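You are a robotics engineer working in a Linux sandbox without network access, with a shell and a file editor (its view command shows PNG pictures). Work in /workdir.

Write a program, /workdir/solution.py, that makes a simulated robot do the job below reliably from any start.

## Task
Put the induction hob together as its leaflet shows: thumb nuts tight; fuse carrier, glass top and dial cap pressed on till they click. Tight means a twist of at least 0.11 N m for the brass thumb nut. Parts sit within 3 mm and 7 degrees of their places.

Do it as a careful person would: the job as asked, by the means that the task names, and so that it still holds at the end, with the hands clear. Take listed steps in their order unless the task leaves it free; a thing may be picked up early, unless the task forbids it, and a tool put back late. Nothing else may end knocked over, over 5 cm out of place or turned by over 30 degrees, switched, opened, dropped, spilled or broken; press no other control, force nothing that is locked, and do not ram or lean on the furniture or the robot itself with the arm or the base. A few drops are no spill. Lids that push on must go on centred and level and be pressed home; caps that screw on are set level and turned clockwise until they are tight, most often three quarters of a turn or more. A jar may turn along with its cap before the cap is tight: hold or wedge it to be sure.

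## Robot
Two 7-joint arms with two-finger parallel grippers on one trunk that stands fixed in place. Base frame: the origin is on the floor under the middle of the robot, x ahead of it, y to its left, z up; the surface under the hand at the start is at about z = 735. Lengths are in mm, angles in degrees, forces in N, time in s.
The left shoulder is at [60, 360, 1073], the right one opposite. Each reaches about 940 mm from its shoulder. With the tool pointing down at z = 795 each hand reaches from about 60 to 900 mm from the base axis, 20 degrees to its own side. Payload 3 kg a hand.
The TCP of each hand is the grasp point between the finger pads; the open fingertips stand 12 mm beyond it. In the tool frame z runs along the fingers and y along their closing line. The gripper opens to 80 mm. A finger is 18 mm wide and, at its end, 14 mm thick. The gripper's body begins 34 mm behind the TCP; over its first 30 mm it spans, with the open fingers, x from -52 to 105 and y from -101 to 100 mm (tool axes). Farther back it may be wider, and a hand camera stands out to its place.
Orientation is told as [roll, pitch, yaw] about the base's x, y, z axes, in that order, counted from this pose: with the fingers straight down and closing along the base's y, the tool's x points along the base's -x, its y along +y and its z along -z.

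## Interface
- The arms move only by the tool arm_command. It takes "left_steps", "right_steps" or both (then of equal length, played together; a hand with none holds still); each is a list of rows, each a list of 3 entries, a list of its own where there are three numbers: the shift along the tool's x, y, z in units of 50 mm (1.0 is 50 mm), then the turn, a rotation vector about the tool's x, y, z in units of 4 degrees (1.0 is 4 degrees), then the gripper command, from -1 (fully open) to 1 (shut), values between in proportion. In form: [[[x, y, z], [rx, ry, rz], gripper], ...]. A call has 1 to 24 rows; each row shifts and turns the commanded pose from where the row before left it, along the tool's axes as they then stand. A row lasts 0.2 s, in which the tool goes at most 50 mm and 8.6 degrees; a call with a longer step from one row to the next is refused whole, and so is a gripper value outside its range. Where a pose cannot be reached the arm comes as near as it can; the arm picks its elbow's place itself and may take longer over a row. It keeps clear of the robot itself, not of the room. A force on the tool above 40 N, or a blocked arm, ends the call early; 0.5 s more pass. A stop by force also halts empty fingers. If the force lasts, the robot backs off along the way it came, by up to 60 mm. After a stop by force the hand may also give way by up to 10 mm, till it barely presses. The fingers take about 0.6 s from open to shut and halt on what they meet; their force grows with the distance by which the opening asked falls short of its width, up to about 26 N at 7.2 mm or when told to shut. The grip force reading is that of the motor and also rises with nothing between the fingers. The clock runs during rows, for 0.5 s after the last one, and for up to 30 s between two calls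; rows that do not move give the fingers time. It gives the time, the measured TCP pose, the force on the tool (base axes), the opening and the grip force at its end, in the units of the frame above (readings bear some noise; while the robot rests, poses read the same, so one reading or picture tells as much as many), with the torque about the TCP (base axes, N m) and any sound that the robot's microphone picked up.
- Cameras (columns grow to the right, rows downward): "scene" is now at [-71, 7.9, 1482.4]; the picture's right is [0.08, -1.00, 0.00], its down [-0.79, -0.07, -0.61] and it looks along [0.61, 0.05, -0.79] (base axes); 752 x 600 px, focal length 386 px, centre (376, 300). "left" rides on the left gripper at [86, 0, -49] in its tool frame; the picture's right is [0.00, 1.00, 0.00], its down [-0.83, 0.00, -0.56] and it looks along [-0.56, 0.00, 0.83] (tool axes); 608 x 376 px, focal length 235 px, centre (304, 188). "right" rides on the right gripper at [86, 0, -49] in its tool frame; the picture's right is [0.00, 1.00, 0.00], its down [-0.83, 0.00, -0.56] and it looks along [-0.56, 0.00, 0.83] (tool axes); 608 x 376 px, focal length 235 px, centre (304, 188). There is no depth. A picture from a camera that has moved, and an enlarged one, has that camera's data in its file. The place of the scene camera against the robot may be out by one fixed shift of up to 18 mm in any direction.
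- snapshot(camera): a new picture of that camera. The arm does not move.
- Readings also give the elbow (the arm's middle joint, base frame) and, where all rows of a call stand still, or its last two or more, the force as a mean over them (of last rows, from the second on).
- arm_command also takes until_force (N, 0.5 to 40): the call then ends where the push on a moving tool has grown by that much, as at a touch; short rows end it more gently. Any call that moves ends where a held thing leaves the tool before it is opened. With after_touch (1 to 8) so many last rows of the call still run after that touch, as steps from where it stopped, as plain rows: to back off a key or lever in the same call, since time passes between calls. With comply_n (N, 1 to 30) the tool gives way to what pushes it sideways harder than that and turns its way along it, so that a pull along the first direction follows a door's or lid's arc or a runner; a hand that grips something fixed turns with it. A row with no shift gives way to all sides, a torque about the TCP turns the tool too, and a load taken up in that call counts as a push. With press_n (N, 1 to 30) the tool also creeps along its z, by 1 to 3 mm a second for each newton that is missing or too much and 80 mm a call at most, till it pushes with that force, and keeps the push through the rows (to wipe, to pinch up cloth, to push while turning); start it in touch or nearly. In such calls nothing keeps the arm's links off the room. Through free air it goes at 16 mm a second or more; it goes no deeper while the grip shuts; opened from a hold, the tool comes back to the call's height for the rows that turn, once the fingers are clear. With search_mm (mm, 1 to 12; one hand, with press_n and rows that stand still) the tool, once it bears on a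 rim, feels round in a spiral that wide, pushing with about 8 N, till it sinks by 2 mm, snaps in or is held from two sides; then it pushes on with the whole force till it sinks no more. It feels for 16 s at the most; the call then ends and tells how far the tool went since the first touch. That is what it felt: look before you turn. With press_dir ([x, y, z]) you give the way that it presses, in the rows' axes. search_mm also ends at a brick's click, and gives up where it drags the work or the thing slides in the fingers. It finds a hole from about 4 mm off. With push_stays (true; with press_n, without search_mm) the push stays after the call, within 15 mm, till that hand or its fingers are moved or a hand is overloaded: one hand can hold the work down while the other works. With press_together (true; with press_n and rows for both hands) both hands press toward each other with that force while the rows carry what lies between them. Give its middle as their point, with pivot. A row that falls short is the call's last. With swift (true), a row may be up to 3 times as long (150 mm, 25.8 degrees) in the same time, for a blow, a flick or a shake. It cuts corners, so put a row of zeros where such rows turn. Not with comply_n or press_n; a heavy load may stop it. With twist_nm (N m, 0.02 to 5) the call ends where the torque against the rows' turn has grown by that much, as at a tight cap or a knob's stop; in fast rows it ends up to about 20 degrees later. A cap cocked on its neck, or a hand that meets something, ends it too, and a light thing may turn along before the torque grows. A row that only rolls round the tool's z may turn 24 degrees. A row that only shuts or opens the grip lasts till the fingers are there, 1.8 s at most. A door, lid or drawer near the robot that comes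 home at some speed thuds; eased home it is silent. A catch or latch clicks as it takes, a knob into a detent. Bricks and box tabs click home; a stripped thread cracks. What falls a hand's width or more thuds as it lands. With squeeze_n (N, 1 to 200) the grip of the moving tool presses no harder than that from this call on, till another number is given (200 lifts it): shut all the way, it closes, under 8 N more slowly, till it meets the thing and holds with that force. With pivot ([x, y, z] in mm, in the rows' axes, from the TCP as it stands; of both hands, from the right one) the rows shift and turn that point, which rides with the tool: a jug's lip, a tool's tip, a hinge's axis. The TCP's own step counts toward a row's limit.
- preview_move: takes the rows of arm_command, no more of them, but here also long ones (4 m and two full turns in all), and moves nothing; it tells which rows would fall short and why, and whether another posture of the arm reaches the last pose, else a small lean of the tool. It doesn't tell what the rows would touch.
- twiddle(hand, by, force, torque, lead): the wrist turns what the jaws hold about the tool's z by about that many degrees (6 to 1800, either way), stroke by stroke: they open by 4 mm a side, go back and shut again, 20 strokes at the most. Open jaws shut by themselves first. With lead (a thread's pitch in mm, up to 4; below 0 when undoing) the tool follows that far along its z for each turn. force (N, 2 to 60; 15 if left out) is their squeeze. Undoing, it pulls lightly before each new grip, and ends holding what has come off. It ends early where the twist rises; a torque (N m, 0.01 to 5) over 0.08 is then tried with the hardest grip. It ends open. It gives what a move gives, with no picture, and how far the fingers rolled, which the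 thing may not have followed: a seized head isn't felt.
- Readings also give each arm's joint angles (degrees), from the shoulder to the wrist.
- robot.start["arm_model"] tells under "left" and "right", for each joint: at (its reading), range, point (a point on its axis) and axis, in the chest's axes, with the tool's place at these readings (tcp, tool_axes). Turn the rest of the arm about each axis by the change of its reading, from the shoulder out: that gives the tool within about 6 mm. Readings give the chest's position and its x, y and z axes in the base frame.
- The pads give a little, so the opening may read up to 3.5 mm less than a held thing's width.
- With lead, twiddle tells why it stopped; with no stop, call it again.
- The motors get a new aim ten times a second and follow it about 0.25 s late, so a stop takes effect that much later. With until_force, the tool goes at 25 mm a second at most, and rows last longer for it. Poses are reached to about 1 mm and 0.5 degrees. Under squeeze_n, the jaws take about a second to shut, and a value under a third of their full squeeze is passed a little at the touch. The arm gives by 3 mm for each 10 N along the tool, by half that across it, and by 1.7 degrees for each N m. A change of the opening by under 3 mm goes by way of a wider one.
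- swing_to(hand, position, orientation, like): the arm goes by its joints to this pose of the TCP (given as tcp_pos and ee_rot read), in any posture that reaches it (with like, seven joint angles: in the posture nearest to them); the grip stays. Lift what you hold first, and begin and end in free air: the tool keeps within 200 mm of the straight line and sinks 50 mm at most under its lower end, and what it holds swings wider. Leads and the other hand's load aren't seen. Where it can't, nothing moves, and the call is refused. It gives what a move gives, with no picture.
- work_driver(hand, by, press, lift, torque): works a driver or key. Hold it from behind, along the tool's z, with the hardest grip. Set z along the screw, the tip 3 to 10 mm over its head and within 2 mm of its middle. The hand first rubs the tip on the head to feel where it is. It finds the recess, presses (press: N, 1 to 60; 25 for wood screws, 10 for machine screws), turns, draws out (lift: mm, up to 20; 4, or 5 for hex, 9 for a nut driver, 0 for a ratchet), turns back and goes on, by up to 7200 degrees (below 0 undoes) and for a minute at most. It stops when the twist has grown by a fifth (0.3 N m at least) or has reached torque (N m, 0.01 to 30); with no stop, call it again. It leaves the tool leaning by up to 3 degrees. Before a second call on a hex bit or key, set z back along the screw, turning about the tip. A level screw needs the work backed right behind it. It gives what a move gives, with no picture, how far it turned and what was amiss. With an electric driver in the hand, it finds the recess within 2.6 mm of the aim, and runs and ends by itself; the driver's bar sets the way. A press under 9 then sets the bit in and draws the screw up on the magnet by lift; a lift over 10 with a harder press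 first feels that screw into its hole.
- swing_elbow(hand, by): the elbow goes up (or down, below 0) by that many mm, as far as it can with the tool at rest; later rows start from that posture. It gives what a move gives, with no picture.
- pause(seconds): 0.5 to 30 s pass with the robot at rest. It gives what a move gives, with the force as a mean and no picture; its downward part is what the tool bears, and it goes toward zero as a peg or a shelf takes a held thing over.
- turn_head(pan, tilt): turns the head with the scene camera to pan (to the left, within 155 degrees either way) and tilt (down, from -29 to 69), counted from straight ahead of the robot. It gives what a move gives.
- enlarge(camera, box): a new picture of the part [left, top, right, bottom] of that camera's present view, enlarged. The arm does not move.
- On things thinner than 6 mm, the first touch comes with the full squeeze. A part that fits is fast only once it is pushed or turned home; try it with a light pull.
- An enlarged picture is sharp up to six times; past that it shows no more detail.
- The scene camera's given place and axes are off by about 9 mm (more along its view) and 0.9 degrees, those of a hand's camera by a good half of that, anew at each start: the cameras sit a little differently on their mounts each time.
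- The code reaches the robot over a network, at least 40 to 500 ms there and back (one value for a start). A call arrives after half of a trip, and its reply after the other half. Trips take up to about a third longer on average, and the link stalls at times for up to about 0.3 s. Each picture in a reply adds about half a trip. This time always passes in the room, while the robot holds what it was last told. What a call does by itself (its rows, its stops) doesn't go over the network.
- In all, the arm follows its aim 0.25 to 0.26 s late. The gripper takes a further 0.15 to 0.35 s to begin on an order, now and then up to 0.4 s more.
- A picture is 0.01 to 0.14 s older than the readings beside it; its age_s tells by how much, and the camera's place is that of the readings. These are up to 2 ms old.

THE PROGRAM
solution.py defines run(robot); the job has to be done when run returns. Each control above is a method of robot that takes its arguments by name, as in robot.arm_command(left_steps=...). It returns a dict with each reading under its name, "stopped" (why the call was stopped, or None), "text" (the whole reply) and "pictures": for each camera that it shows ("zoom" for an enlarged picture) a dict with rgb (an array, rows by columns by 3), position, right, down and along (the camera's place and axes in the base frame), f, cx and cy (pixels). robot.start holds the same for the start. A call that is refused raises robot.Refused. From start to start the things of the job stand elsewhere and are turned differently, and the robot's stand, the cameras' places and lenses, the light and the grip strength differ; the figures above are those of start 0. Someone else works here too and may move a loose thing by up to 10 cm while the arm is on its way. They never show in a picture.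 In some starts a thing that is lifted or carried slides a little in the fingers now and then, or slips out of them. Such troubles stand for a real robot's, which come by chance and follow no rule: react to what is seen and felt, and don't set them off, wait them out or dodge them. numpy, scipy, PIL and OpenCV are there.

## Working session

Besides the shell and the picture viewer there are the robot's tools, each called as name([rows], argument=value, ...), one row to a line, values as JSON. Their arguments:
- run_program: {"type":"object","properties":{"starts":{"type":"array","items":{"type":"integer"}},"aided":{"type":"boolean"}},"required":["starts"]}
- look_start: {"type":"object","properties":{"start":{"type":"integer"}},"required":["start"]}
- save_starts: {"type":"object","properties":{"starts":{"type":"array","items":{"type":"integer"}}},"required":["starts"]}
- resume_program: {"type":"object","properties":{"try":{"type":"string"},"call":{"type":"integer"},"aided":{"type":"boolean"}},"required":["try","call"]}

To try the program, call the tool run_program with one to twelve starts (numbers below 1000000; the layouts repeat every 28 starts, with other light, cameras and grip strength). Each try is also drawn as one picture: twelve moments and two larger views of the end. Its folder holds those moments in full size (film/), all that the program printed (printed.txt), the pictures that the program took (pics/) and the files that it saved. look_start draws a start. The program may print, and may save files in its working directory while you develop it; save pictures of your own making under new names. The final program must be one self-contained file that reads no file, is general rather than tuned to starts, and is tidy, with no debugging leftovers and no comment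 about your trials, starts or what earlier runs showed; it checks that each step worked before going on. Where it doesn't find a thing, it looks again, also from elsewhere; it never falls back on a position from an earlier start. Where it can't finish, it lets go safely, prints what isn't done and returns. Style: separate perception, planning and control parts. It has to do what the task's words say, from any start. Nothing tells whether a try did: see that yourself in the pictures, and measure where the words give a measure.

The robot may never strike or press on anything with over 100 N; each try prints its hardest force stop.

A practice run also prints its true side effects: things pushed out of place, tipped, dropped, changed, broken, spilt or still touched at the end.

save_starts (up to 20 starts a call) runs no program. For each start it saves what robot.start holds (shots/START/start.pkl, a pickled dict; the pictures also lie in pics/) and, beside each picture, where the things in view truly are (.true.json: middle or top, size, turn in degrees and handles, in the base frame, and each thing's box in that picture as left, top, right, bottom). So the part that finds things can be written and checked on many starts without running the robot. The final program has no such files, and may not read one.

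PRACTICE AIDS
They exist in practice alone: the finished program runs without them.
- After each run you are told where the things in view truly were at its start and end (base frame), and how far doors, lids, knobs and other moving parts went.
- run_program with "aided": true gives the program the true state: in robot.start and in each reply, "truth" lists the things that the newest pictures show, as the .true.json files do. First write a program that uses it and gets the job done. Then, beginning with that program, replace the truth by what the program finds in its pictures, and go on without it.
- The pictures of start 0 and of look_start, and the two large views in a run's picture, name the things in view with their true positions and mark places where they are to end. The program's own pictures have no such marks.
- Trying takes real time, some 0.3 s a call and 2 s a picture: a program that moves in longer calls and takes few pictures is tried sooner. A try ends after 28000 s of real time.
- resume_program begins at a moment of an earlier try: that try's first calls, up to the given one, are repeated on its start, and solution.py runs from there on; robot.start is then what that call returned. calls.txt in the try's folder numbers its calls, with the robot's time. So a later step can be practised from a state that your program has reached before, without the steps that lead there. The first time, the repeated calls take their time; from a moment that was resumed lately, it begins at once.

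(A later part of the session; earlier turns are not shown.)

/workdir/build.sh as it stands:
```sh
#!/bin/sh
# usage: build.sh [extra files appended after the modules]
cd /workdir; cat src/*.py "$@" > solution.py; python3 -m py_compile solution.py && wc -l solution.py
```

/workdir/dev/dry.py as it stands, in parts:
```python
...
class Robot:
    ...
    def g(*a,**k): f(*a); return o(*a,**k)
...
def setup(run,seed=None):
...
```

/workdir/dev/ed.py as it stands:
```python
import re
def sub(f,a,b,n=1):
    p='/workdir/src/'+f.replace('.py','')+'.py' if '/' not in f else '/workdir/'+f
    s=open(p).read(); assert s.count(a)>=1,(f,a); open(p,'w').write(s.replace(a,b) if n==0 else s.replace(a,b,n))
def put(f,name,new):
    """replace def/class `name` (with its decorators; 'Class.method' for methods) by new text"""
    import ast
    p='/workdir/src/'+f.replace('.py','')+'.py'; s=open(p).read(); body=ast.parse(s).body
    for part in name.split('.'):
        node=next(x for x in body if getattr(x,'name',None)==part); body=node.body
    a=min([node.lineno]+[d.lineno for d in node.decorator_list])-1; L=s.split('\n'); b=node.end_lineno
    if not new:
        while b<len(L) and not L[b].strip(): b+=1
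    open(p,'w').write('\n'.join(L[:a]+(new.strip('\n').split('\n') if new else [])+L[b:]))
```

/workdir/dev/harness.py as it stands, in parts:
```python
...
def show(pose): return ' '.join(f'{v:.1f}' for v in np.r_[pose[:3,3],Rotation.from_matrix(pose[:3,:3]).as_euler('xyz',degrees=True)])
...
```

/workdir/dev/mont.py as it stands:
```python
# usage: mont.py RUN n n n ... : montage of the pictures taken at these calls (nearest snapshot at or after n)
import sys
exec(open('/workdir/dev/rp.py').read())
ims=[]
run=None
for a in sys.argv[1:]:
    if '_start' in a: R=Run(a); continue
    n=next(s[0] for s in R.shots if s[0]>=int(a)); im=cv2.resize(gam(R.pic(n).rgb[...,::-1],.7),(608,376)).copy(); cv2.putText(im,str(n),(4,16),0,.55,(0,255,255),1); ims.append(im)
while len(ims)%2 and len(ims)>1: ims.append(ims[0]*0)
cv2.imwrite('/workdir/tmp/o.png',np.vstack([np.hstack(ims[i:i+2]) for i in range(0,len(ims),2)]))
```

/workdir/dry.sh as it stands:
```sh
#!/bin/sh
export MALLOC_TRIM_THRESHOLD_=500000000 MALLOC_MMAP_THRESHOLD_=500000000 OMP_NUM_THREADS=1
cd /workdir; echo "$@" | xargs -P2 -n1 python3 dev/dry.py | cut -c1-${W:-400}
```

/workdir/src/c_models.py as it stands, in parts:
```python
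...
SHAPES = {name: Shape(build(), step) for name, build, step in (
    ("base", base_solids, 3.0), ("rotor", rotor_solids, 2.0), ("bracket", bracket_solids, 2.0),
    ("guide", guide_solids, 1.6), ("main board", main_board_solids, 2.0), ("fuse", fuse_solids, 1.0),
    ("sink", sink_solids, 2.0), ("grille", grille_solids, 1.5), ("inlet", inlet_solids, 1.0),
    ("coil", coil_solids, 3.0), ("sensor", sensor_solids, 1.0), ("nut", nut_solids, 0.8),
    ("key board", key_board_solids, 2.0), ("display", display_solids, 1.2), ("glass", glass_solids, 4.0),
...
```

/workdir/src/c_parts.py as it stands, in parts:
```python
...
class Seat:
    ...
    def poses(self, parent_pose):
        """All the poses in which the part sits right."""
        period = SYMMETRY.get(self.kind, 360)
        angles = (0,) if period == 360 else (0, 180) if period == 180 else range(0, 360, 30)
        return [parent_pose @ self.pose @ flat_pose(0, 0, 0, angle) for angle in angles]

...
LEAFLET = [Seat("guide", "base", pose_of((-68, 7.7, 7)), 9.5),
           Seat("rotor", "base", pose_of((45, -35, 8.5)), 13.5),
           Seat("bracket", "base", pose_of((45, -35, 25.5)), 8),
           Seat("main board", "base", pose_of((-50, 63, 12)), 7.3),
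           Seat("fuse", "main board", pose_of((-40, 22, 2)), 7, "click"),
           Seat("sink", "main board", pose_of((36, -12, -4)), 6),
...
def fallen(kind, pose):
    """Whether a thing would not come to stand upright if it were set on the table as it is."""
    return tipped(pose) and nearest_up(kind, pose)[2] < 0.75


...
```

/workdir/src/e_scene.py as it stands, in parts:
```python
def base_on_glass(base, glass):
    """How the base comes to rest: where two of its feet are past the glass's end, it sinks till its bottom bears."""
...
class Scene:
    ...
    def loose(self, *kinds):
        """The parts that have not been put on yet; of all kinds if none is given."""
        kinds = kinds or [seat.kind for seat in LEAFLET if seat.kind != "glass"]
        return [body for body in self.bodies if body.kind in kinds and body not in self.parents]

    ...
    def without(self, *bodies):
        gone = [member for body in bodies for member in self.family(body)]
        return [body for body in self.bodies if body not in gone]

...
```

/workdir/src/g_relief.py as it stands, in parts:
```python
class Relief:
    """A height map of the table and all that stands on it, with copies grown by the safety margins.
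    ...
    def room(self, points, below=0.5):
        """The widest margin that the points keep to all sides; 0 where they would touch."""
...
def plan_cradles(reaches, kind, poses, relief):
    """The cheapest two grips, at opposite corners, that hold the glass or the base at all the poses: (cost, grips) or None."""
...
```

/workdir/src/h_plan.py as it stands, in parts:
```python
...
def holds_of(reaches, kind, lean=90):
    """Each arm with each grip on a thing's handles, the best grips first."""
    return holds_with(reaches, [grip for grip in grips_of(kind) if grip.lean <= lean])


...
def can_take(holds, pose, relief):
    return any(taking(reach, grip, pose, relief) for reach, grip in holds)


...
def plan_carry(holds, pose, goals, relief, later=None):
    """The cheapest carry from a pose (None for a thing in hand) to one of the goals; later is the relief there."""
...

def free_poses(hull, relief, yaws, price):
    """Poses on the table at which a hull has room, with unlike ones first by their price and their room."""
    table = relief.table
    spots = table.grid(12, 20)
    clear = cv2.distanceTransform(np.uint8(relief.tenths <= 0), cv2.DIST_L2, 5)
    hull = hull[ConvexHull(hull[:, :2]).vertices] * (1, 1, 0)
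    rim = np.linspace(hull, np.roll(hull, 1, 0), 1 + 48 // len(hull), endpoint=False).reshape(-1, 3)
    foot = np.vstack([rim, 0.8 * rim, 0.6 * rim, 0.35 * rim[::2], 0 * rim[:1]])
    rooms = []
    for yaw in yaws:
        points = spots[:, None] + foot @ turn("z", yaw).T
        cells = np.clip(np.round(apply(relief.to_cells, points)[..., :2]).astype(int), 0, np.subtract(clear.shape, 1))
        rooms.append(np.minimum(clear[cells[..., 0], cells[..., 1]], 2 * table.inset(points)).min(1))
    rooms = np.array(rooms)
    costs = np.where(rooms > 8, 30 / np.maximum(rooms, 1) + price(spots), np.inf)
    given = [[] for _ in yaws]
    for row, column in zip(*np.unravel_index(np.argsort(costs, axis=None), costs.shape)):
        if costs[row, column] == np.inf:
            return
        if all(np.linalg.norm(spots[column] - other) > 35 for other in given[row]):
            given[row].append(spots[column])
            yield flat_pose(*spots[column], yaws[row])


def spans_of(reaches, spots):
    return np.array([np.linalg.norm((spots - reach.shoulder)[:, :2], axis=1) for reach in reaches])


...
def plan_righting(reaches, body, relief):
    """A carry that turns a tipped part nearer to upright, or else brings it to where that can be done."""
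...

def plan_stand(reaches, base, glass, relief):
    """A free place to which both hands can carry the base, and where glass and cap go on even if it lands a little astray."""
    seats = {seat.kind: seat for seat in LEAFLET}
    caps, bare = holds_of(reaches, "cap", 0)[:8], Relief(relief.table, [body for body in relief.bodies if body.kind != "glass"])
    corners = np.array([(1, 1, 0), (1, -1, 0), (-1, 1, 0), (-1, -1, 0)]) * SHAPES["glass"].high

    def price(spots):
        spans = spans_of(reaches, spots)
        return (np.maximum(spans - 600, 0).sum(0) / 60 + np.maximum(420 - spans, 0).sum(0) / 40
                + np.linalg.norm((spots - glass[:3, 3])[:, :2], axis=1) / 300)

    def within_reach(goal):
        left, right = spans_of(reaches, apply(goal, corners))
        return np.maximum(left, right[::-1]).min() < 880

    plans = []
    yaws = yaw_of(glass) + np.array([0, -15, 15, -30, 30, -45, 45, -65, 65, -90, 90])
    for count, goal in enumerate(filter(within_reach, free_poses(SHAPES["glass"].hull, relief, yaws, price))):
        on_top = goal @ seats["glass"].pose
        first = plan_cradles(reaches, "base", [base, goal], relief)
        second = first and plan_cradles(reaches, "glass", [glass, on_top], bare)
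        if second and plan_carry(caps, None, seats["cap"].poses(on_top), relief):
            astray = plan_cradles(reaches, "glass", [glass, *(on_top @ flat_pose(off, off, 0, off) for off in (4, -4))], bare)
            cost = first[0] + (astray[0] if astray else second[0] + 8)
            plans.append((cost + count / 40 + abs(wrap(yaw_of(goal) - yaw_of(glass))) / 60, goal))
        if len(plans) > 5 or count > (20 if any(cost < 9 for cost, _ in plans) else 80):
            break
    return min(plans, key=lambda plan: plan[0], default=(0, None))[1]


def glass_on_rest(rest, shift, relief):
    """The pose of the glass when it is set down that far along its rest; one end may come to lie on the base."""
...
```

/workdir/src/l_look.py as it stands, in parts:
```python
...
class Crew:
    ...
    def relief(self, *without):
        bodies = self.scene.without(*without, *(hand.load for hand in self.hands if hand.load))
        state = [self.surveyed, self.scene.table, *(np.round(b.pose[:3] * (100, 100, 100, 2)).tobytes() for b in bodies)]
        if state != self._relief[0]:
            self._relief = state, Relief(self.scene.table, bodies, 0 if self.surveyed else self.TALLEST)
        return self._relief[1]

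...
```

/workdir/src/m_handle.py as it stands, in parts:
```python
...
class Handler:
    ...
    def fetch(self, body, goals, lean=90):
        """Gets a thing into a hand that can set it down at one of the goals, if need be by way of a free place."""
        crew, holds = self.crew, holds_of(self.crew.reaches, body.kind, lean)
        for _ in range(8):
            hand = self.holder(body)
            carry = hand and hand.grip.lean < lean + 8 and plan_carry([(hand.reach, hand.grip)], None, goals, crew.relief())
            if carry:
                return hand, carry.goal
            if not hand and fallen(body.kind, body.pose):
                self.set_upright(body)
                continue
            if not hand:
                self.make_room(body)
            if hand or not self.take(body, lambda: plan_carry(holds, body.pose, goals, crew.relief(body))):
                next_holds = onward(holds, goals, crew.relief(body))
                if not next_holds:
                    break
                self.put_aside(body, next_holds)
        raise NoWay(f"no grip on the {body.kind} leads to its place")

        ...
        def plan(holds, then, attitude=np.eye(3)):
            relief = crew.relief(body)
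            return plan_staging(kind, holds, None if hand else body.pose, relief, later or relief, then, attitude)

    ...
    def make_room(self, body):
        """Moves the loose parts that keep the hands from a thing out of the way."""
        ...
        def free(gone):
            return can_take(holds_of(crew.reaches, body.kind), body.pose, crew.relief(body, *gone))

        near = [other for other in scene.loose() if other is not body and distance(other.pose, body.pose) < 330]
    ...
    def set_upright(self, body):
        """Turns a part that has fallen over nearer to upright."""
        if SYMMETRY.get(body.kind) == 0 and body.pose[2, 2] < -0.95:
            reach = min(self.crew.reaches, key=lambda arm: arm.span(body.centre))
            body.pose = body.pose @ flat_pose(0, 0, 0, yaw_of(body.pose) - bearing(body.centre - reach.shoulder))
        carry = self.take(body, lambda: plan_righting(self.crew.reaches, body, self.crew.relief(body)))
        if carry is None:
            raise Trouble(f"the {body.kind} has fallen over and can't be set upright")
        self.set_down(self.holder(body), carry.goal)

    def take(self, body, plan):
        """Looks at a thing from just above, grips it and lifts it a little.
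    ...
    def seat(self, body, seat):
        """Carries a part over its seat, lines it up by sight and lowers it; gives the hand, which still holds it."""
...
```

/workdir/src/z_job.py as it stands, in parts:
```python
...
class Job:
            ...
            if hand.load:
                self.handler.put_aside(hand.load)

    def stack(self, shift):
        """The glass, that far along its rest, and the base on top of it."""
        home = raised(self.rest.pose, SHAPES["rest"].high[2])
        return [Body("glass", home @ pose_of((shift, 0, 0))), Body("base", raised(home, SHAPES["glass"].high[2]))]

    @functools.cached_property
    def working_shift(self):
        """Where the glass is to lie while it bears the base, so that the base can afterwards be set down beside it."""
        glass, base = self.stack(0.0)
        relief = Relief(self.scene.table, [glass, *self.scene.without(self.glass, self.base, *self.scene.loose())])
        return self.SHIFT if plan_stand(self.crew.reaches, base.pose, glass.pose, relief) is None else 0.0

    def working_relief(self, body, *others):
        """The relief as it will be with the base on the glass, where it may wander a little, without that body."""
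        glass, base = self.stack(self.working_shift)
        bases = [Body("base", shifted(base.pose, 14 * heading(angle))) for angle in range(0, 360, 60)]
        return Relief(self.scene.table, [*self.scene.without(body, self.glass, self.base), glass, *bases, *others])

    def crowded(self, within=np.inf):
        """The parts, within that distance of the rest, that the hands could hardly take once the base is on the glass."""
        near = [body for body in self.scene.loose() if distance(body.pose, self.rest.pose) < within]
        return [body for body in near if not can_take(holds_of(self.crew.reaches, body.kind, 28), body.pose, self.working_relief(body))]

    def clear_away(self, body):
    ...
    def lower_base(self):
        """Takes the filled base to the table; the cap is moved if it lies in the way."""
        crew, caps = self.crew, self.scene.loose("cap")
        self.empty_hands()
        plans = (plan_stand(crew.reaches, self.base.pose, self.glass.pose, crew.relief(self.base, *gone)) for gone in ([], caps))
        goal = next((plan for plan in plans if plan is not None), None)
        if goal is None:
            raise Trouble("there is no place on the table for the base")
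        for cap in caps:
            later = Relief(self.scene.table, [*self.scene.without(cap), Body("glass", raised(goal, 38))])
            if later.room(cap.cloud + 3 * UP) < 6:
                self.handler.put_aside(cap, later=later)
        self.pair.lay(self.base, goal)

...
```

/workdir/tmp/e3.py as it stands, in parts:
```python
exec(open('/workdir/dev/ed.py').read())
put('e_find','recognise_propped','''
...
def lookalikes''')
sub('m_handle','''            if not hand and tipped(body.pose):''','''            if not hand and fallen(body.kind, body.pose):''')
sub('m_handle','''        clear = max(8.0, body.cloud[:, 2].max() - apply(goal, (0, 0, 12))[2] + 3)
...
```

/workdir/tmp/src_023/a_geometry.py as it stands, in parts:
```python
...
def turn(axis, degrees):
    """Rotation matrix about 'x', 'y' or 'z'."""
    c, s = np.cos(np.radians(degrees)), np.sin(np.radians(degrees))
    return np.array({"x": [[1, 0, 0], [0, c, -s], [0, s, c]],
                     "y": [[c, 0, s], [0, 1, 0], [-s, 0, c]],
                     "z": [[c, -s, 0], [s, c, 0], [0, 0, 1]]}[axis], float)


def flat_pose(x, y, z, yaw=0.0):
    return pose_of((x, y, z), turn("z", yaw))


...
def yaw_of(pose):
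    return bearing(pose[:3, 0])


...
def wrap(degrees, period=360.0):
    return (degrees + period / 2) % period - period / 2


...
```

View /workdir/tmp/o.png

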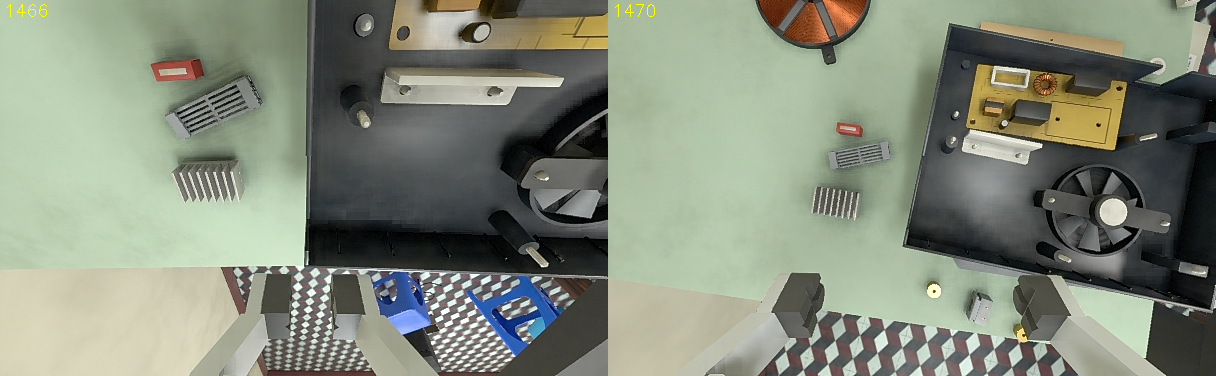

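```bash
cd /workdir && python3 - <<'E'
exec(open('/workdir/dev/ed.py').read())
sub('m_handle','''            return can_take(holds_of(crew.reaches, body.kind), body.pose, crew.relief(body, *gone))
''','''            if fallen(body.kind, body.pose):
                return plan_righting(crew.reaches, body, crew.relief(body, *gone)) is not None
            return can_take(holds_of(crew.reaches, body.kind), body.pose, crew.relief(body, *gone))
''')
sub('m_handle','''        carry = self.take(body, lambda: plan_righting(''','''        self.make_room(body)
        carry = self.take(body, lambda: plan_righting(''')
E
cat src/a_geometry.py | head -40; cat src/c_parts.py; sed -n 1,92p src/d_vision.py; sed -n 200,245p src/d_vision.py
```

```text
"""Assembles an induction hob with a two-armed robot.

The file has five parts: geometry, the shapes of the things, perception, planning and control.
The job itself, in the leaflet's order, comes last. Lengths are in mm and angles in degrees.
"""
import collections
import contextlib
import functools
import itertools
from dataclasses import dataclass, field, replace

import cv2
import numpy as np
from scipy import fft, ndimage
from scipy.spatial import ConvexHull
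from scipy.spatial.transform import Rotation

# ======================================================================================
# Geometry. A pose is a 4 x 4 matrix.
# ======================================================================================

UP = np.array([0.0, 0.0, 1.0])
TOOL_DOWN = np.diag([-1.0, 1.0, -1.0])


def pose_of(position=(0, 0, 0), rotation=None):
    pose = np.eye(4)
    pose[:3, 3] = position
    if rotation is not None:
        pose[:3, :3] = rotation
    return pose


def turn(axis, degrees):
    """Rotation matrix about 'x', 'y' or 'z'."""
    c, s = np.cos(np.radians(degrees)), np.sin(np.radians(degrees))
    return np.array({"x": [[1, 0, 0], [0, c, -s], [0, s, c]],
                     "y": [[c, 0, s], [0, 1, 0], [-s, 0, c]],
                     "z": [[c, -s, 0], [s, c, 0], [0, 0, 1]]}[axis], float)



@dataclass(frozen=True)
class Handle:
    """Where a thing can be gripped: the middle, the heights of the fingertips and of its top, and its width."""
    x: float
    y: float
    tips: float
    top: float
    width: float
    closing: float = None  # bearing of the closing line; None where it is round
    short: float = 0.0  # how far above its seat the thing has to be let go


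HANDLES = {
    "base": [Handle(*(np.array([45, -35]) + 46.7 * heading(a)[:2]), 8.2, 19, 2.6, a) for a in (142, 132, 152, 122, 162)],
    "guide": [Handle(0, 7, 10, 27, 4, 90), Handle(0, 7, 10, 27, 72, 0), Handle(0, 7, 16, 27, 4, 90),
              Handle(-29, 7, 10, 27, 4, 90), Handle(29, 7, 10, 27, 4, 90)],
    "rotor": [Handle(0, 0, 9.3, 16, 30)],
    "bracket": [Handle(0, 0, 2, 12, 34, 90), Handle(0, 0, 5.2, 12, 34)],
    "main board": [Handle(-13, -13.75, 10.5, 23.2, 17.5, 90)],
    "fuse": [Handle(0, 0, 9, 19, 30, 0), Handle(0, 0, 9, 19, 12, 90), Handle(0, 0, 14.4, 19, 30, 0)],
    "sink": [Handle(0, 0, 22, 28, 34, 90, 3.0), Handle(0, 0, 12, 28, 56, 0), Handle(0, 0, 12, 28, 34, 90)],
    "grille": [Handle(0, 0, 8, 24, 3.8, 0), Handle(0, 0, 15, 24, 3.8, 0), Handle(0, -14, 8, 24, 3.8, 0), Handle(0, 14, 8, 24, 3.8, 0)],
    "inlet": [Handle(0, 0, 5, 20, 23, 90), Handle(0, -6, 5, 20, 33.2, 0), Handle(0, 0, 14.4, 20, 23, 90),
              Handle(0, -3.5, 14.4, 20, 33.2, 0)],
    "coil": [Handle(0, 0, 9.3, 17, 34)],
    "sensor": [Handle(0, 0, 10, 16.4, 22)],
    "nut": [Handle(0, 0, 2.5, 12, 18, None, 3.0)],
    "key board": [Handle(0, -8, 3.5, 13, 16, 0)],
    "display": [Handle(0, 0, 8, 18, 19.6, 0), Handle(0, 0, 14.4, 18, 37.6, 90, 3.5), Handle(0, 0, 14.4, 18, 19.6, 0)],
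    "glass": [Handle(0, 0, 31, 31, 0)],
    "cap": [Handle(0, 0, 4, 16.2, 32.4)]}


@dataclass(frozen=True, eq=False)
class Seat:
    """A part's place on its parent."""
    kind: str
    parent: str
    pose: np.ndarray
    entry: float  # the height above that place at which the two first meet
    fastening: str = None  # "click" or "thread"

    @property
    def lean(self):
        """How far the tool may lean while it puts the part on."""
        return 10 if self.kind == "coil" else {"thread": 0, "click": 19}.get(self.fastening, 28)

    def poses(self, parent_pose):
        """All the poses in which the part sits right."""
        period = SYMMETRY.get(self.kind, 360)
        angles = (0,) if period == 360 else (0, 180) if period == 180 else range(0, 360, 30)
        return [parent_pose @ self.pose @ flat_pose(0, 0, 0, angle) for angle in angles]

    def nearest(self, parent_pose, pose):
        """Of the poses in which the part sits right, the one nearest to the given pose."""
        place, period = parent_pose @ self.pose, SYMMETRY.get(self.kind, 360)
        yaw = yaw_of(inverse(place) @ pose)
        return place @ flat_pose(0, 0, 0, yaw if period < 90 else yaw - wrap(yaw, period))


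LEAFLET = [Seat("guide", "base", pose_of((-68, 7.7, 7)), 9.5),
           Seat("rotor", "base", pose_of((45, -35, 8.5)), 13.5),
           Seat("bracket", "base", pose_of((45, -35, 25.5)), 8),
           Seat("main board", "base", pose_of((-50, 63, 12)), 7.3),
           Seat("fuse", "main board", pose_of((-40, 22, 2)), 7, "click"),
           Seat("sink", "main board", pose_of((36, -12, -4)), 6),
           Seat("grille", "base", pose_of((-144.5, -55.2, 12)), 32),
           Seat("inlet", "base", pose_of((70, 100.1, 15.6)), 28.4),
           Seat("coil", "base", pose_of((*COIL_AT, 38)), 14),
           Seat("sensor", "coil", pose_of((0, 0, 8)), 9),
           *(Seat("nut", "base", pose_of((*stud, 42)), 10, "thread") for stud in STUDS),
           Seat("key board", "base", pose_of((121, 0, 44)), 8),
           Seat("display", "key board", pose_of((0, 30, -3.8)), 5.8),
           Seat("glass", "base", pose_of((0, 0, 37.3)), 16, "click"),
           Seat("cap", "glass", pose_of((121, -42, 31.1)), 10, "click")]
TIGHT = 0.11  # N m


def attitudes(kind):
    """The ways in which a part may stand; those on a row of pegs may also lean to either side."""
    axis, angle = {"sink": ("x", 20), "display": ("y", 31)}.get(kind, (None, 0))
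    return [np.eye(3)] + ([turn(axis, angle)] if axis else [])


def attitude_of(up):
    """The least rotation that makes this direction of a thing point up."""
    axis = np.cross(up, UP)
    return from_rotvec((unit(axis) if axis.any() else heading(0)) * np.arctan2(np.linalg.norm(axis), up[2]))


def twins(kind, up):
    """The directions of a part that look like this one when they point up."""
    return [up, up * (-1, -1, 1)] if kind in SYMMETRY else [up]


@functools.lru_cache(maxsize=None)
def balanced(kind):
    """The corners of a part, counted from the middle of its bulk."""
    shape = SHAPES[kind]
    grid = np.stack(np.meshgrid(*map(spaced, shape.low, shape.high, [1.5] * 3)), -1).reshape(-1, 3)
    return np.vstack([solid.corners for solid in shape.bulk]) - grid[shape.gap(grid) < 0.4].mean(0)


def steadiness(kind, up, way):
    """How far a part at rest may be leant that way, and still fall back."""
    heights = balanced(kind) @ unit(up)
    foot = balanced(kind)[heights < heights.min() + 0.3]
    return float(np.degrees(np.arctan2((foot @ way).max(), -heights.min())))


@functools.lru_cache(maxsize=None)
def tumbles(kind):
    """All attitudes in which a part can come to rest after a fall; round ones lie with their x axis level."""
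    found = attitudes(kind)
    for plane in ConvexHull(balanced(kind)).equations:
        up = -plane[:3].round(3)
        if min(steadiness(kind, up, heading(angle) @ attitude_of(up)) for angle in range(0, 360, 15)) > 5:
            if SYMMETRY.get(kind, 360) < 90:
                up = np.array([0, np.hypot(*up[:2]), up[2]])
            same = twins(kind, up) + (twins(kind, -up) if kind in ("nut", "grille") else [])
            if all(other[2] @ twin < 0.97 for other in found for twin in same):
                found.append(attitude_of(up))
    return found


def resting_ups(kind):
    """Each direction of a part that can point up while it lies at rest."""
    return sorted({tuple(twin.round(2)) for attitude in tumbles(kind) for twin in twins(kind, attitude[2])})


def nearest_up(kind, pose):
    return max(resting_ups(kind), key=lambda up: pose[2, :3] @ up)


def tipped(pose):
    return tilt_of(pose) > 40


def fallen(kind, pose):
    """Whether a thing would not come to stand upright if it were set on the table as it is."""
    return tipped(pose) and nearest_up(kind, pose)[2] < 0.75


def lookalikes(kind):
    """The changes of pose after which a part looks much the same."""
    if kind == "sink":
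        return [pose_of((pitch, 0, 0)) for pitch in (-7.7, 7.7)]
    return [flat_pose(0, 0, 0, angle) for angle in {"inlet": [180], "guide": [180], "coil": range(60, 360, 60)}.get(kind, [])]

# ======================================================================================
# Perception: pictures, and the fitting of shapes to their edges
# ======================================================================================

@dataclass(eq=False)
class Body:
    """A thing at a pose."""
    kind: str
    pose: np.ndarray
    shape: Shape = None
    borne: float = 1.0  # how well the last pictures bore that pose out

    def __post_init__(self):
        self.shape = self.shape or SHAPES[self.kind]

    @property
    def centre(self):
        return apply(self.pose, self.shape.centre)

    @property
    def cloud(self):
        return apply(self.pose, self.shape.cloud)

    def hides(self, points, eye):
        back = inverse(self.pose)
        way, start = eye - points, self.centre - points
        share = np.clip((start * way).sum(1) / (way * way).sum(1), 0, 1)
        near = np.linalg.norm(start - share[:, None] * way, axis=1) < self.shape.radius
        hidden = np.zeros(len(points), bool)
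        if near.any():
            hidden[near] = self.shape.hides(apply(back, points[near]), apply(back, eye))
        return hidden


@dataclass(eq=False)
class Mount:
    """How a camera really sits, against the place that its pictures state, and the table's colour as it sees it."""
    offset: np.ndarray = field(default_factory=lambda: np.eye(4))
    table: np.ndarray = None


class Picture:
    def __init__(self, data, mount, screens=()):
        """Screens are bodies that move with the camera and hide things from it: the fingers."""
        self.rgb = np.ascontiguousarray(data["rgb"])
        axes = Rotation.from_matrix(np.array([data["right"], data["down"], data["along"]]).T).as_matrix()
        self.stated = pose_of(data["position"], axes)
        self.focal, self.middle = data["f"], np.array([data["cx"], data["cy"]]) - 0.5
        self.mount, self.screens = mount, list(screens)
        self._slopes = None

    @property
    def pose(self):
        return self.stated @ self.mount.offset

    @property
    def eye(self):
        return self.pose[:3, 3]

    def project(self, points):
        local = apply(inverse(self.pose), points)
        return self.middle + self.focal * local[..., :2] / np.maximum(local[..., 2:], 1.0)

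    def on_plane(self, pixels, z):
        flat = (np.asarray(pixels, float) - self.middle) / self.focal
        rays = np.concatenate([flat, np.ones_like(flat[..., :1])], -1) @ self.pose[:3, :3].T
        return self.eye + rays * ((z - self.eye[2]) / np.minimum(rays[..., 2:], -1e-3))

    def holds(self, pixels, margin=2):
        size = np.array(self.rgb.shape[1::-1])
        return np.all((pixels > margin) & (pixels < size - 1 - margin), axis=-1)

    def shows(self, points, others=()):
        seen = self.holds(self.project(points))
        for body in itertools.chain(self.screens, others):
            seen[seen] = ~body.hides(points[seen], self.eye)
        return seen

    @property
    def slopes(self):
        """Colour gradients along columns and rows, with the shadows lifted."""
        if self._slopes is None:
            smooth = cv2.GaussianBlur(np.sqrt(self.rgb.astype(np.float32) + 12) * 16, (0, 0), 0.8)
            self._slopes = [cv2.Scharr(smooth, cv2.CV_32F, dx, 1 - dx, scale=1 / 32) for dx in (1, 0)]
        return self._slopes


def sample(image, pixels, fill=0):
    pixels = pixels.astype(np.float32)
    return cv2.remap(image, pixels[..., 0], pixels[..., 1], cv2.INTER_LINEAR, borderValue=fill)

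                if item in beliefs and SYMMETRY.get(item.kind) == 0:
                    normal[at, at][3:, 3:] += 1e8 * np.outer(now[:3, 2], now[:3, 2])
            step = np.linalg.solve(normal, pull)
            for item, at in slot.items():
                shift, rotation = step[at][:3], from_rotvec(step[at][3:])
                if item in beliefs:
                    item.pose = pose_of(item.pose[:3, 3] + shift, rotation @ item.pose[:3, :3])
                else:
                    item.offset = item.offset @ pose_of(shift, rotation)
    return {body: support([m for m in matches if m.body is body]) for body in bodies}


def support(matches):
    borne = sum((m.weight * (m.misses(0.7)[1] > 0.14)).sum() for m in matches)
    seen = sum(m.weight.sum() for m in matches)
    return Support(seen / max(sum(m.whole for m in matches), 1e-6), borne / max(seen, 1e-6))


def calibrate_on_fingers(picture):
    """A first estimate of a hand camera's mount, from where it sees the hand's own fingers."""
    fingers, picture.screens = picture.screens, []
    tried = []
    for start in itertools.product((-4, 4), (-4, 4), (-11, 0, 11)):
        picture.mount.offset = pose_of(start)
        result = fit({fingers[0]: FIXED}, [picture], reaches=(5, 2.5, 1), mounts=[picture.mount],
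                     mounted=Belief((5, 5, 8, 0.02, 0.02, 0.1)))
        tried.append((result[fingers[0]].borne, picture.mount.offset))
    picture.mount.offset, picture.screens = max(tried, key=lambda item: item[0])[1], fingers


def calibrate_on_glass(glass, base, pictures, others, mounts):
    """Fits the mounts together with the glass and the base, beginning with the ring, which can't be mistaken.

    Their heights stay as stated unless the pictures clearly say otherwise.
    """
    ring, stated = Body("ring", glass.pose), [glass.pose[2, 3], base.pose[2, 3]]
    fit({ring: Belief((20, 20, 0.02, 0.01, 0.01, 0.01))}, pictures, [], (24, 12, 6, 3), mounts)
    glass.pose = ring.pose
    fit(dict.fromkeys((glass, base), Belief((20, 20, 3, 0.1, 0.1, 5))), pictures, others, (8, 4, 2, 0.8), mounts)
    if abs(glass.pose[2, 3] - stated[0]) < 3:
        for body, z in zip((glass, base), stated):
            body.pose = flat_pose(*body.pose[:2, 3], z, yaw_of(body.pose))
        fit(dict.fromkeys((glass, base), Belief((5, 5, 0.005, 0.01, 0.01, 2))), pictures, others, (2, 1, 0.8), mounts)
```

```bash
cd /workdir && cat dev/t6.py; ls runs | grep -E "^02[4-8]" | tr '\n' ' '; (W=200 Q=1 ./dry.sh 028_start58 028_start65 028_start57 028_start69 2>&1)
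```

```text
def run(robot):
    crew=Crew(robot); record('start',{},robot.start)
    try:
        Survey(crew).run(); sc=crew.scene; save_state(crew,'survey')
        log('missing',sc.missing(),'table',sc.table.z,sc.first('base').pose[2,3],[show(h.mount.offset) for h in crew.hands],'cpu',time.process_time()-DEV.t0)
        job=Job(crew); job.TRIES=3; skip=set(); und=job.undone; job.undone=lambda:[s for s in und() if s not in skip]
        while True:
            try: job.run(); break
            except Trouble:
                step=job.next_step(); log('GIVE UP',step[0].__name__,step[1:] and step[1].kind); job.back_off(); job.empty_hands()
                if step[0]==job.mount: skip.add(step[1])
                elif step[0]==job.clear_round_glass and job.shifts: job.shifts=[]
                else: break
        for h in crew.hands: crew.park(h)
        log('END undone',[s.kind for s in und()])
    except Exception: log(traceback.format_exc()[-900:])
    log('cpu',time.process_time()-DEV.t0)
024_start28 024_start31 024_start34 024_start35 024_start36 024_start37 024_start39 024_start41 024_start42 024_start44 025_start40 025_start43 025_start45 025_start46 025_start47 025_start48 025_start49 025_start50 025_start51 025_start52 026_start50 027_start41 028_start53 028_start54 028_start55 028_start57 028_start58 028_start65 028_start68 028_start69 028_start71 028_start73 58 FAIL 33s 4 PAIRg [!there is no place on the table for the base @<module> run lower_base] [!there is no place on the table for the base @<module> run lower_base]
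65 OK 46s 7 PAIRg PAIRg PAIRg baseR10@816 nutL28@858 PAIRb PAIRg
57 OK 26s 5 [!noplace fuse @clear_crowded clear_away] PAIRg [!noplace fuse @clear_crowded clear_away] PAIRg PAIRg baseR19@852 bracL19@837 PAIRb PAIRg
69 OK 24s 4 PAIRb PAIRg
```

```bash
cd /workdir && cat > tmp/d58.py <<'E'
import sys; sys.argv=['x']
src=open('/workdir/dev/dry.py').read().split("if __name__=='__main__':")[0]; exec(src)
crew,job=setup('028_start58'); sc=crew.scene
print([(b.kind,show(b.pose)) for b in sc.bodies if b.kind in('base','glass','rest','rack','leaflet')], show(sc.table.pose), sc.table.half)
for shift in (0,62,-62):
    glass,base=job.stack(shift)
    for tilt in (0,1):
        bp=base_on_glass(base.pose,glass.pose) if tilt else base.pose
        rel=Relief(sc.table,[glass,*sc.without(job.glass,job.base,*sc.loose())])
        t=time.time(); g=plan_stand(crew.reaches,bp,glass.pose,rel); print(shift,tilt,g if g is None else show(g),round(time.time()-t,1), plan_cradles(crew.reaches,'base',[bp],rel) is not None, plan_cradles(crew.reaches,'glass',[glass.pose],Relief(sc.table,sc.without(job.glass,job.base,*sc.loose()))) is not None)
E
python3 tmp/d58.py; python3 dev/mont.py 028_start58 1 3 7 9
```

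```text
[('glass', array([ 502.49, -319.74,  763.  ,   -0.  ,    0.02, -179.99])), ('base', array([ 834.98, -303.69,  735.  ,    0.  ,    0.01, -179.89])), ('leaflet', array([ 897.18, -728.42,  734.99,   -0.  ,    0.  ,  179.63])), ('rest', array([ 502.49, -319.74,  735.  ,   -0.  ,    0.02, -179.99])), ('rack', array([ 505.18, -489.37,  734.98,   -0.  ,    0.  , -179.97]))] [ 749.03 -472.26  735.      0.      0.     -0.42] [443.85 378.82]
0 0 None 2.0 True True
0 1 None 1.3 True True
62 0 None 2.8 True True
62 1 None 3.1 True True
-62 0 None 1.3 True True
-62 1 None 1.3 True True
```

View /workdir/runs/028_start58/pics/000_scene.png

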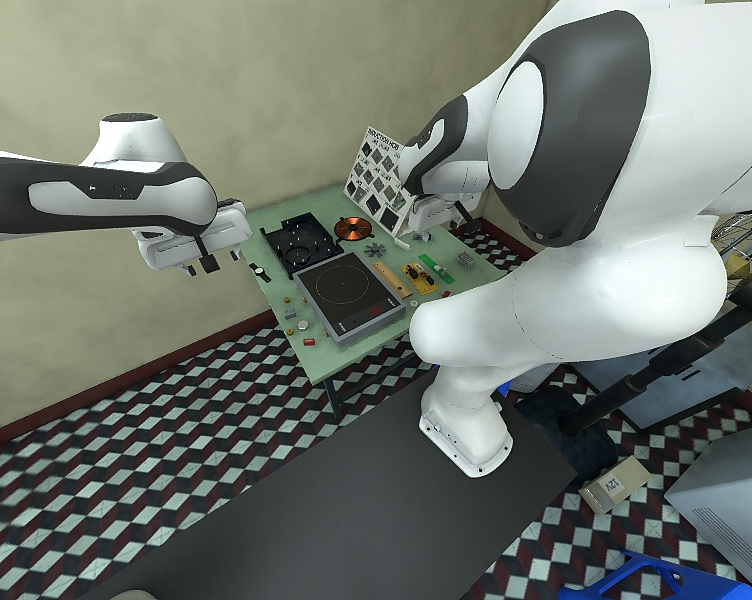

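```bash
cd /workdir && cat >> tmp/d58.py <<'E'
glass,base=job.stack(62); relief=Relief(sc.table,[glass,*sc.without(job.glass,job.base,*sc.loose())]); reaches=crew.reaches
o=plan_cradles; n=[0]
def pc(r,kind,poses,rel):
    p=o(r,kind,poses,rel)
    if n[0]<45: print(kind,show(poses[1])[[0,1,5]],p and round(p[0],2), [o(r,kind,[q],rel) is not None for q in poses])
    n[0]+=1
    return p
plan_cradles=pc
plan_stand(reaches,base.pose,glass.pose,relief); print(n)
E
python3 tmp/d58.py | tail -47
```

```text
[('glass', array([ 502.49, -319.74,  763.  ,   -0.  ,    0.02, -179.99])), ('base', array([ 834.98, -303.69,  735.  ,    0.  ,    0.01, -179.89])), ('leaflet', array([ 897.18, -728.42,  734.99,   -0.  ,    0.  ,  179.63])), ('rest', array([ 502.49, -319.74,  735.  ,   -0.  ,    0.02, -179.99])), ('rack', array([ 505.18, -489.37,  734.98,   -0.  ,    0.  , -179.97]))] [ 749.03 -472.26  735.      0.      0.     -0.42] [443.85 378.82]
0 0 None 1.9 True True
0 1 None 1.4 True True
62 0 None 3.1 True True
62 1 None 3.0 True True
-62 0 None 1.5 True True
-62 1 None 1.3 True True
base [ 738.62 -262.86   90.01] None [True, True]
base [ 738.62 -262.86  -89.99] None [True, True]
base [ 750.3  -298.83  -89.99] None [True, True]
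base [ 750.3  -298.83   90.01] None [True, True]
base [ 750.03 -334.71  -89.99] None [True, True]
base [ 750.03 -334.71   90.01] None [True, True]
base [ 786.2  -287.13  -89.99] None [True, False]
base [ 786.2  -287.13   90.01] None [True, False]
base [ 749.77 -370.59   90.01] None [True, True]
base [ 749.77 -370.59  -89.99] None [True, True]
base [ 785.94 -323.01  -89.99] None [True, False]
base [ 785.94 -323.01   90.01] None [True, False]
base [ 785.68 -358.89   90.01] None [True, False]
base [ 785.68 -358.89  -89.99] None [True, False]
base [ 749.51 -406.47  -89.99] None [True, False]
base [ 749.51 -406.47   90.01] None [True, False]
base [ 810.26 -263.39  165.01] None [True, False]
base [ 798.05 -299.18 -114.99] None [True, True]
base [ 785.41 -394.78   90.01] None [True, False]
base [ 785.41 -394.78  -89.99] None [True, False]
base [ 749.25 -442.35  -89.99] None [True, False]
base [ 749.25 -442.35   90.01] None [True, False]
base [ 809.99 -299.27  165.01] None [True, False]
base [ 797.79 -335.06 -114.99] None [True, False]
base [ 809.73 -335.15  165.01] None [True, False]
base [ 821.93 -299.35  150.01] None [True, False]
base [ 833.78 -311.4  -114.99] None [True, False]
base [ 821.84 -311.32  135.01] None [True, False]
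base [ 785.15 -430.66  -89.99] None [True, False]
base [ 785.15 -430.66   90.01] None [True, False]
base [ 821.67 -335.24  150.01] None [True, False]
base [ 821.41 -371.12  150.01] None [True, False]
[32]
```

```bash
cd /workdir && python3 - <<'E'
exec(open('/workdir/dev/ed.py').read())
put('h_plan','plan_stand','''
def plan_stand(reaches, base, glass, relief):
    """A free place to which both hands can carry the base, and where glass and cap go on even if it lands a little astray."""
    seats = {seat.kind: seat for seat in LEAFLET}
    caps, bare = holds_of(reaches, "cap", 0)[:8], Relief(relief.table, [body for body in relief.bodies if body.kind != "glass"])
    corners = np.array([(1, 1, 0), (1, -1, 0), (-1, 1, 0), (-1, -1, 0)]) * SHAPES["glass"].high
    yaws, plans = yaw_of(glass) + np.array([0, -15, 15, -30, 30, -45, 45, -65, 65, -90, 90]), []

    def stretch(spots, yaw):
        """How far an arm has to reach for the hands to hold two opposite corners."""
        left, right = np.stack([spans_of(reaches, spots + corner) for corner in corners @ turn("z", yaw).T], 1)
        return np.maximum(left, right[::-1]).min(0)

    def price(spots):
        spans, stretches = spans_of(reaches, spots), np.array([stretch(spots, yaw) for yaw in yaws])
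        return (np.maximum(spans - 600, 0).sum(0) / 60 + np.maximum(420 - spans, 0).sum(0) / 40
                + np.linalg.norm((spots - glass[:3, 3])[:, :2], axis=1) / 300
                + np.where(stretches < 885, np.maximum(stretches - 820, 0) / 15, np.inf))

    for count, goal in enumerate(free_poses(SHAPES["glass"].hull, relief, yaws, price)):
        on_top = goal @ seats["glass"].pose
        first = plan_cradles(reaches, "base", [base, goal], relief)
        second = first and plan_cradles(reaches, "glass", [glass, on_top], bare)
        if second and plan_carry(caps, None, seats["cap"].poses(on_top), relief):
            astray = plan_cradles(reaches, "glass", [glass, *(on_top @ flat_pose(off, off, 0, off) for off in (3, -3))], bare)
            cost = first[0] + (astray[0] if astray else second[0] + 8)
            plans.append((cost + count / 40 + abs(wrap(yaw_of(goal) - yaw_of(glass))) / 60, goal))
        if count > 80 or (any(cost < 9 for cost, _ in plans) and (len(plans) > 5 or count > 20)):
            break
    return min(plans, key=lambda plan: plan[0], default=(0, None))[1]
''')
E
python3 tmp/d58.py | tail -67 | head -40
```

```text
[('glass', array([ 502.49, -319.74,  763.  ,   -0.  ,    0.02, -179.99])), ('base', array([ 834.98, -303.69,  735.  ,    0.  ,    0.01, -179.89])), ('leaflet', array([ 897.18, -728.42,  734.99,   -0.  ,    0.  ,  179.63])), ('rest', array([ 502.49, -319.74,  735.  ,   -0.  ,    0.02, -179.99])), ('rack', array([ 505.18, -489.37,  734.98,   -0.  ,    0.  , -179.97]))] [ 749.03 -472.26  735.      0.      0.     -0.42] [443.85 378.82]
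0 0 None 3.7 True True
0 1 None 3.3 True True
62 0 [ 810.08 -287.31  735.      0.      0.    150.01] 5.2 True True
62 1 [ 810.08 -287.31  735.      0.      0.    150.01] 6.3 True True
-62 0 None 1.1 True True
-62 1 None 1.1 True True
base [ 738.62 -262.86  -89.99] None [True, True]
base [ 738.62 -262.86   90.01] None [True, True]
base [ 750.3  -298.83   90.01] None [True, True]
base [ 750.3  -298.83  -89.99] None [True, True]
base [ 750.03 -334.71   90.01] None [True, True]
base [ 750.03 -334.71  -89.99] None [True, True]
base [ 737.83 -370.5    90.01] None [True, False]
base [ 737.83 -370.5   -89.99] None [True, False]
base [ 774.44 -263.12   90.01] None [True, True]
base [ 774.44 -263.12  -89.99] None [True, True]
base [ 737.57 -406.39  -89.99] None [True, False]
base [ 737.57 -406.39   90.01] None [True, False]
base [ 786.11 -299.09   90.01] None [True, False]
base [ 786.11 -299.09  -89.99] None [True, False]
base [ 786.11 -299.09 -114.99] None [True, True]
base [ 773.65 -370.77   90.01] None [True, False]
base [ 773.65 -370.77  -89.99] None [True, False]
base [ 785.85 -334.97   90.01] None [True, False]
base [ 785.85 -334.97  -89.99] None [True, False]
base [ 810.08 -287.31  150.01] 3.8 [True, True]
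glass [ 810.08 -287.31  150.01] 3.99 [True, True]
glass [ 805.98 -288.41  153.01] None [True, False, True]
base [ 773.39 -406.65  -89.99] None [True, False]
base [ 773.39 -406.65   90.01] None [True, False]
base [ 774.7  -227.24 -179.99] None [True, False]
base [ 809.82 -323.19  150.01] None [True, False]
base [ 774.44 -263.12 -179.99] None [True, False]
base [ 737.31 -442.27  -89.99] None [True, False]
base [ 737.31 -442.27   90.01] None [True, False]
base [ 785.85 -334.97 -114.99] None [True, True]
base [ 798.32 -263.3   165.01] None [True, False]
base [ 774.18 -299.   -179.99] None [True, False]
base [ 798.05 -299.18  165.01] None [True, False]
```

```bash
cd /workdir && python3 - <<'E'
exec(open('/workdir/dev/ed.py').read())
sub('h_plan','''    for count, goal in enumerate(free_poses(SHAPES["glass"].hull, relief, yaws, price)):
''','''    coarse, fine = (free_poses(SHAPES["glass"].hull, relief, yaws, price, apart) for apart in (35, 10))
    for count, goal in enumerate(itertools.chain(itertools.islice(coarse, 60), itertools.islice(fine, 300))):
''')
sub('h_plan','''            plans.append((cost + count / 40 + abs(wrap(yaw_of(goal) - yaw_of(glass))) / 60, goal))
        if count > 80 or (any(cost < 9 for cost, _ in plans) and (len(plans) > 5 or count > 20)):
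            break
    return min(plans, key=lambda plan: plan[0], default=(0, None))[1]''','''            plans.append((cost + min(count, 20) / 40 + abs(wrap(yaw_of(goal) - yaw_of(glass))) / 60, goal))
        if any(cost < 9 for cost, _ in plans) and (len(plans) > 5 or count > 20):
            break
    return min(plans, key=lambda plan: plan[0], default=(np.inf, None))''')
sub('h_plan','''    """A free place to which both hands can carry the base, and where glass and cap go on even if it lands a little astray."""''',
'''    """A free place to which both hands can carry the base, and where glass and cap can be put on: (cost, pose or None).

    It costs much more if the base must not land even a little astray.
    """''')
sub('h_plan','''def free_poses(hull, relief, yaws, price):
    """Poses on the table at which a hull has room, with unlike ones first by their price and their room."""''','''def free_poses(hull, relief, yaws, price, apart=35):
    """Poses on the table at which a hull has room, in the order of their price and their room."""''')
sub('h_plan','- other) > 35 for other in given','- other) > apart for other in given')
put('z_job','Job.working_shift','''
    @functools.cached_property
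    def working_shift(self):
        """Where the glass is to lie while it bears the base, so that the base can afterwards be set down beside it."""
        def cost(shift):
            glass, base = self.stack(shift)
            relief = Relief(self.scene.table, [glass, *self.scene.without(self.glass, self.base, *self.scene.loose())])
            return plan_stand(self.crew.reaches, base.pose, glass.pose, relief)[0] + 7 * bool(shift)

        return min((0.0, self.SHIFT), key=cost)
''')
sub('z_job','''        goal = next((plan for plan in plans if plan is not None), None)
''','''        _, goal = min(((cost + 4 * moved, goal) for moved, (cost, goal) in enumerate(plans)), key=lambda plan: plan[0])
''')
E
cat > tmp/stands.py <<'E'
import sys; args=sys.argv[1:]
exec(open('/workdir/dev/dry.py').read().split("if __name__=='__main__':")[0])
for run in args:
    crew,job=setup(run); sc=crew.scene; out=[]
    for shift in (0,62):
        glass,base=job.stack(shift); rel=Relief(sc.table,[glass,*sc.without(job.glass,job.base,*sc.loose())])
        t=time.time(); c,g=plan_stand(crew.reaches,base.pose,glass.pose,rel); out.append(f"{c:.1f} {None if g is None else (*g[:2,3].round().astype(int).tolist(),round(wrap(yaw_of(g)-yaw_of(glass.pose))))} {time.time()-t:.0f}s")
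        if c<7: break
    print(run,int(run.split('start')[1])%28,' | '.join(out),flush=True)
E
export OMP_NUM_THREADS=1; ls -d runs/02[3-8]_start*/s_survey.json | cut -d/ -f2 | xargs -P2 -n4 python3 tmp/stands.py 2>&1 | sort -k2 -n
```

```text
023_start0 0 1.5 (717, -168, 0) 6s
024_start28 0 1.3 (715, -167, 0) 5s
023_start1 1 3.2 (447, -387, 90) 8s
028_start57 1 3.2 (442, -382, 90) 5s
023_start2 2 inf None 5s | 6.3 (801, -291, -30) 14s
028_start58 2 inf None 7s | 16.8 (810, -287, -30) 22s
024_start31 3 4.1 (476, -335, 90) 5s
023_start4 4 3.0 (670, 340, 0) 5s
023_start5 5 1.8 (735, -198, 0) 6s
024_start34 6 1.0 (697, -167, 0) 6s
024_start35 7 1.4 (706, -162, 0) 6s
024_start36 8 1.6 (770, -96, 0) 5s
024_start37 9 5.8 (748, -56, -90) 6s
028_start65 9 6.1 (750, -35, -90) 11s
023_start10 10 0.7 (737, -60, 0) 6s
024_start39 11 2.9 (746, -199, 0) 5s
025_start40 12 5.2 (709, 267, 90) 7s
028_start68 12 2.4 (739, -195, 0) 7s
024_start41 13 2.7 (706, -66, -90) 7s
028_start69 13 2.7 (704, -69, -90) 9s
024_start42 14 0.7 (729, -123, 0) 3s
025_start43 15 1.8 (727, -200, 0) 7s
028_start71 15 2.0 (724, -190, 0) 6s
024_start44 16 1.8 (731, -202, 0) 8s
025_start45 17 1.1 (693, -160, 0) 8s
028_start73 17 1.1 (689, -160, 0) 4s
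025_start46 18 0.9 (742, -125, 0) 5s
025_start47 19 1.9 (732, -195, 0) 7s
025_start48 20 0.9 (698, -170, 0) 5s
025_start49 21 2.2 (743, -196, 0) 7s
025_start50 22 1.9 (666, 344, 0) 5s
025_start51 23 0.8 (734, -130, 0) 5s
025_start52 24 3.1 (670, 350, 0) 5s
028_start53 25 0.8 (737, -62, 0) 6s
028_start54 26 1.9 (735, -198, 0) 6s
028_start55 27 1.6 (661, 334, 0) 5s
```

```bash
cd /workdir && (W=260 Q=1 ./dry.sh 028_start58 028_start65 023_start2 025_start40 2>&1); grep -n "def \|^wrap\|^for " dev/harness.py | head -60
```

```text
65 OK 55s 7 PAIRg PAIRg PAIRg baseR10@816 nutL28@858 PAIRb PAIRg
58 OK 86s 4 PAIRg PAIRb PAIRg
2 OK 61s 4 PAIRg PAIRb PAIRg
40 OK 39s 5 coilL38@872 sensL28@865 PAIRb PAIRg
4:def lines(o): return [l[:230] for l in o['text'].split('\n') if not l.startswith(('left_','right_','clock','chest','head','left joints','right joints','stopped','picture')) and l.strip()]
5:def show(pose): return ' '.join(f'{v:.1f}' for v in np.r_[pose[:3,3],Rotation.from_matrix(pose[:3,:3]).as_euler('xyz',degrees=True)])
7:def log(*a):
9:def record(name,k,o):
14:def recognise(wanted,*a,**k):
17:def _logged(self,name,**k):
34:def overlay(pic,body,others):
40:def _logtrial(self,body,pose,pictures,*a,**k):
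43:def _fitlog(tag,scene,body,pose,extra):
49:def _logrefit(self,body,pictures,*a,**k):
54:def _logsee(self,hand,*a):
59:def traced(cls,name,before=None,after=None):
61:    def g(*a,**k):
77:def _loginit(self,*a):
80:def truth_vs(body):
84:def save_state(crew,name,job=None):
88:def load_state(robot,path):
```

```bash
cd /workdir && sed -i 's/job.TRIES=3/job.TRIES=4/' dev/t6.py && ./build.sh dev/harness.py dev/t6.py && git status >/dev/null 2>&1; mkdir -p bak && cp -r src bak/src_029
```

```text
3229 solution.py
```

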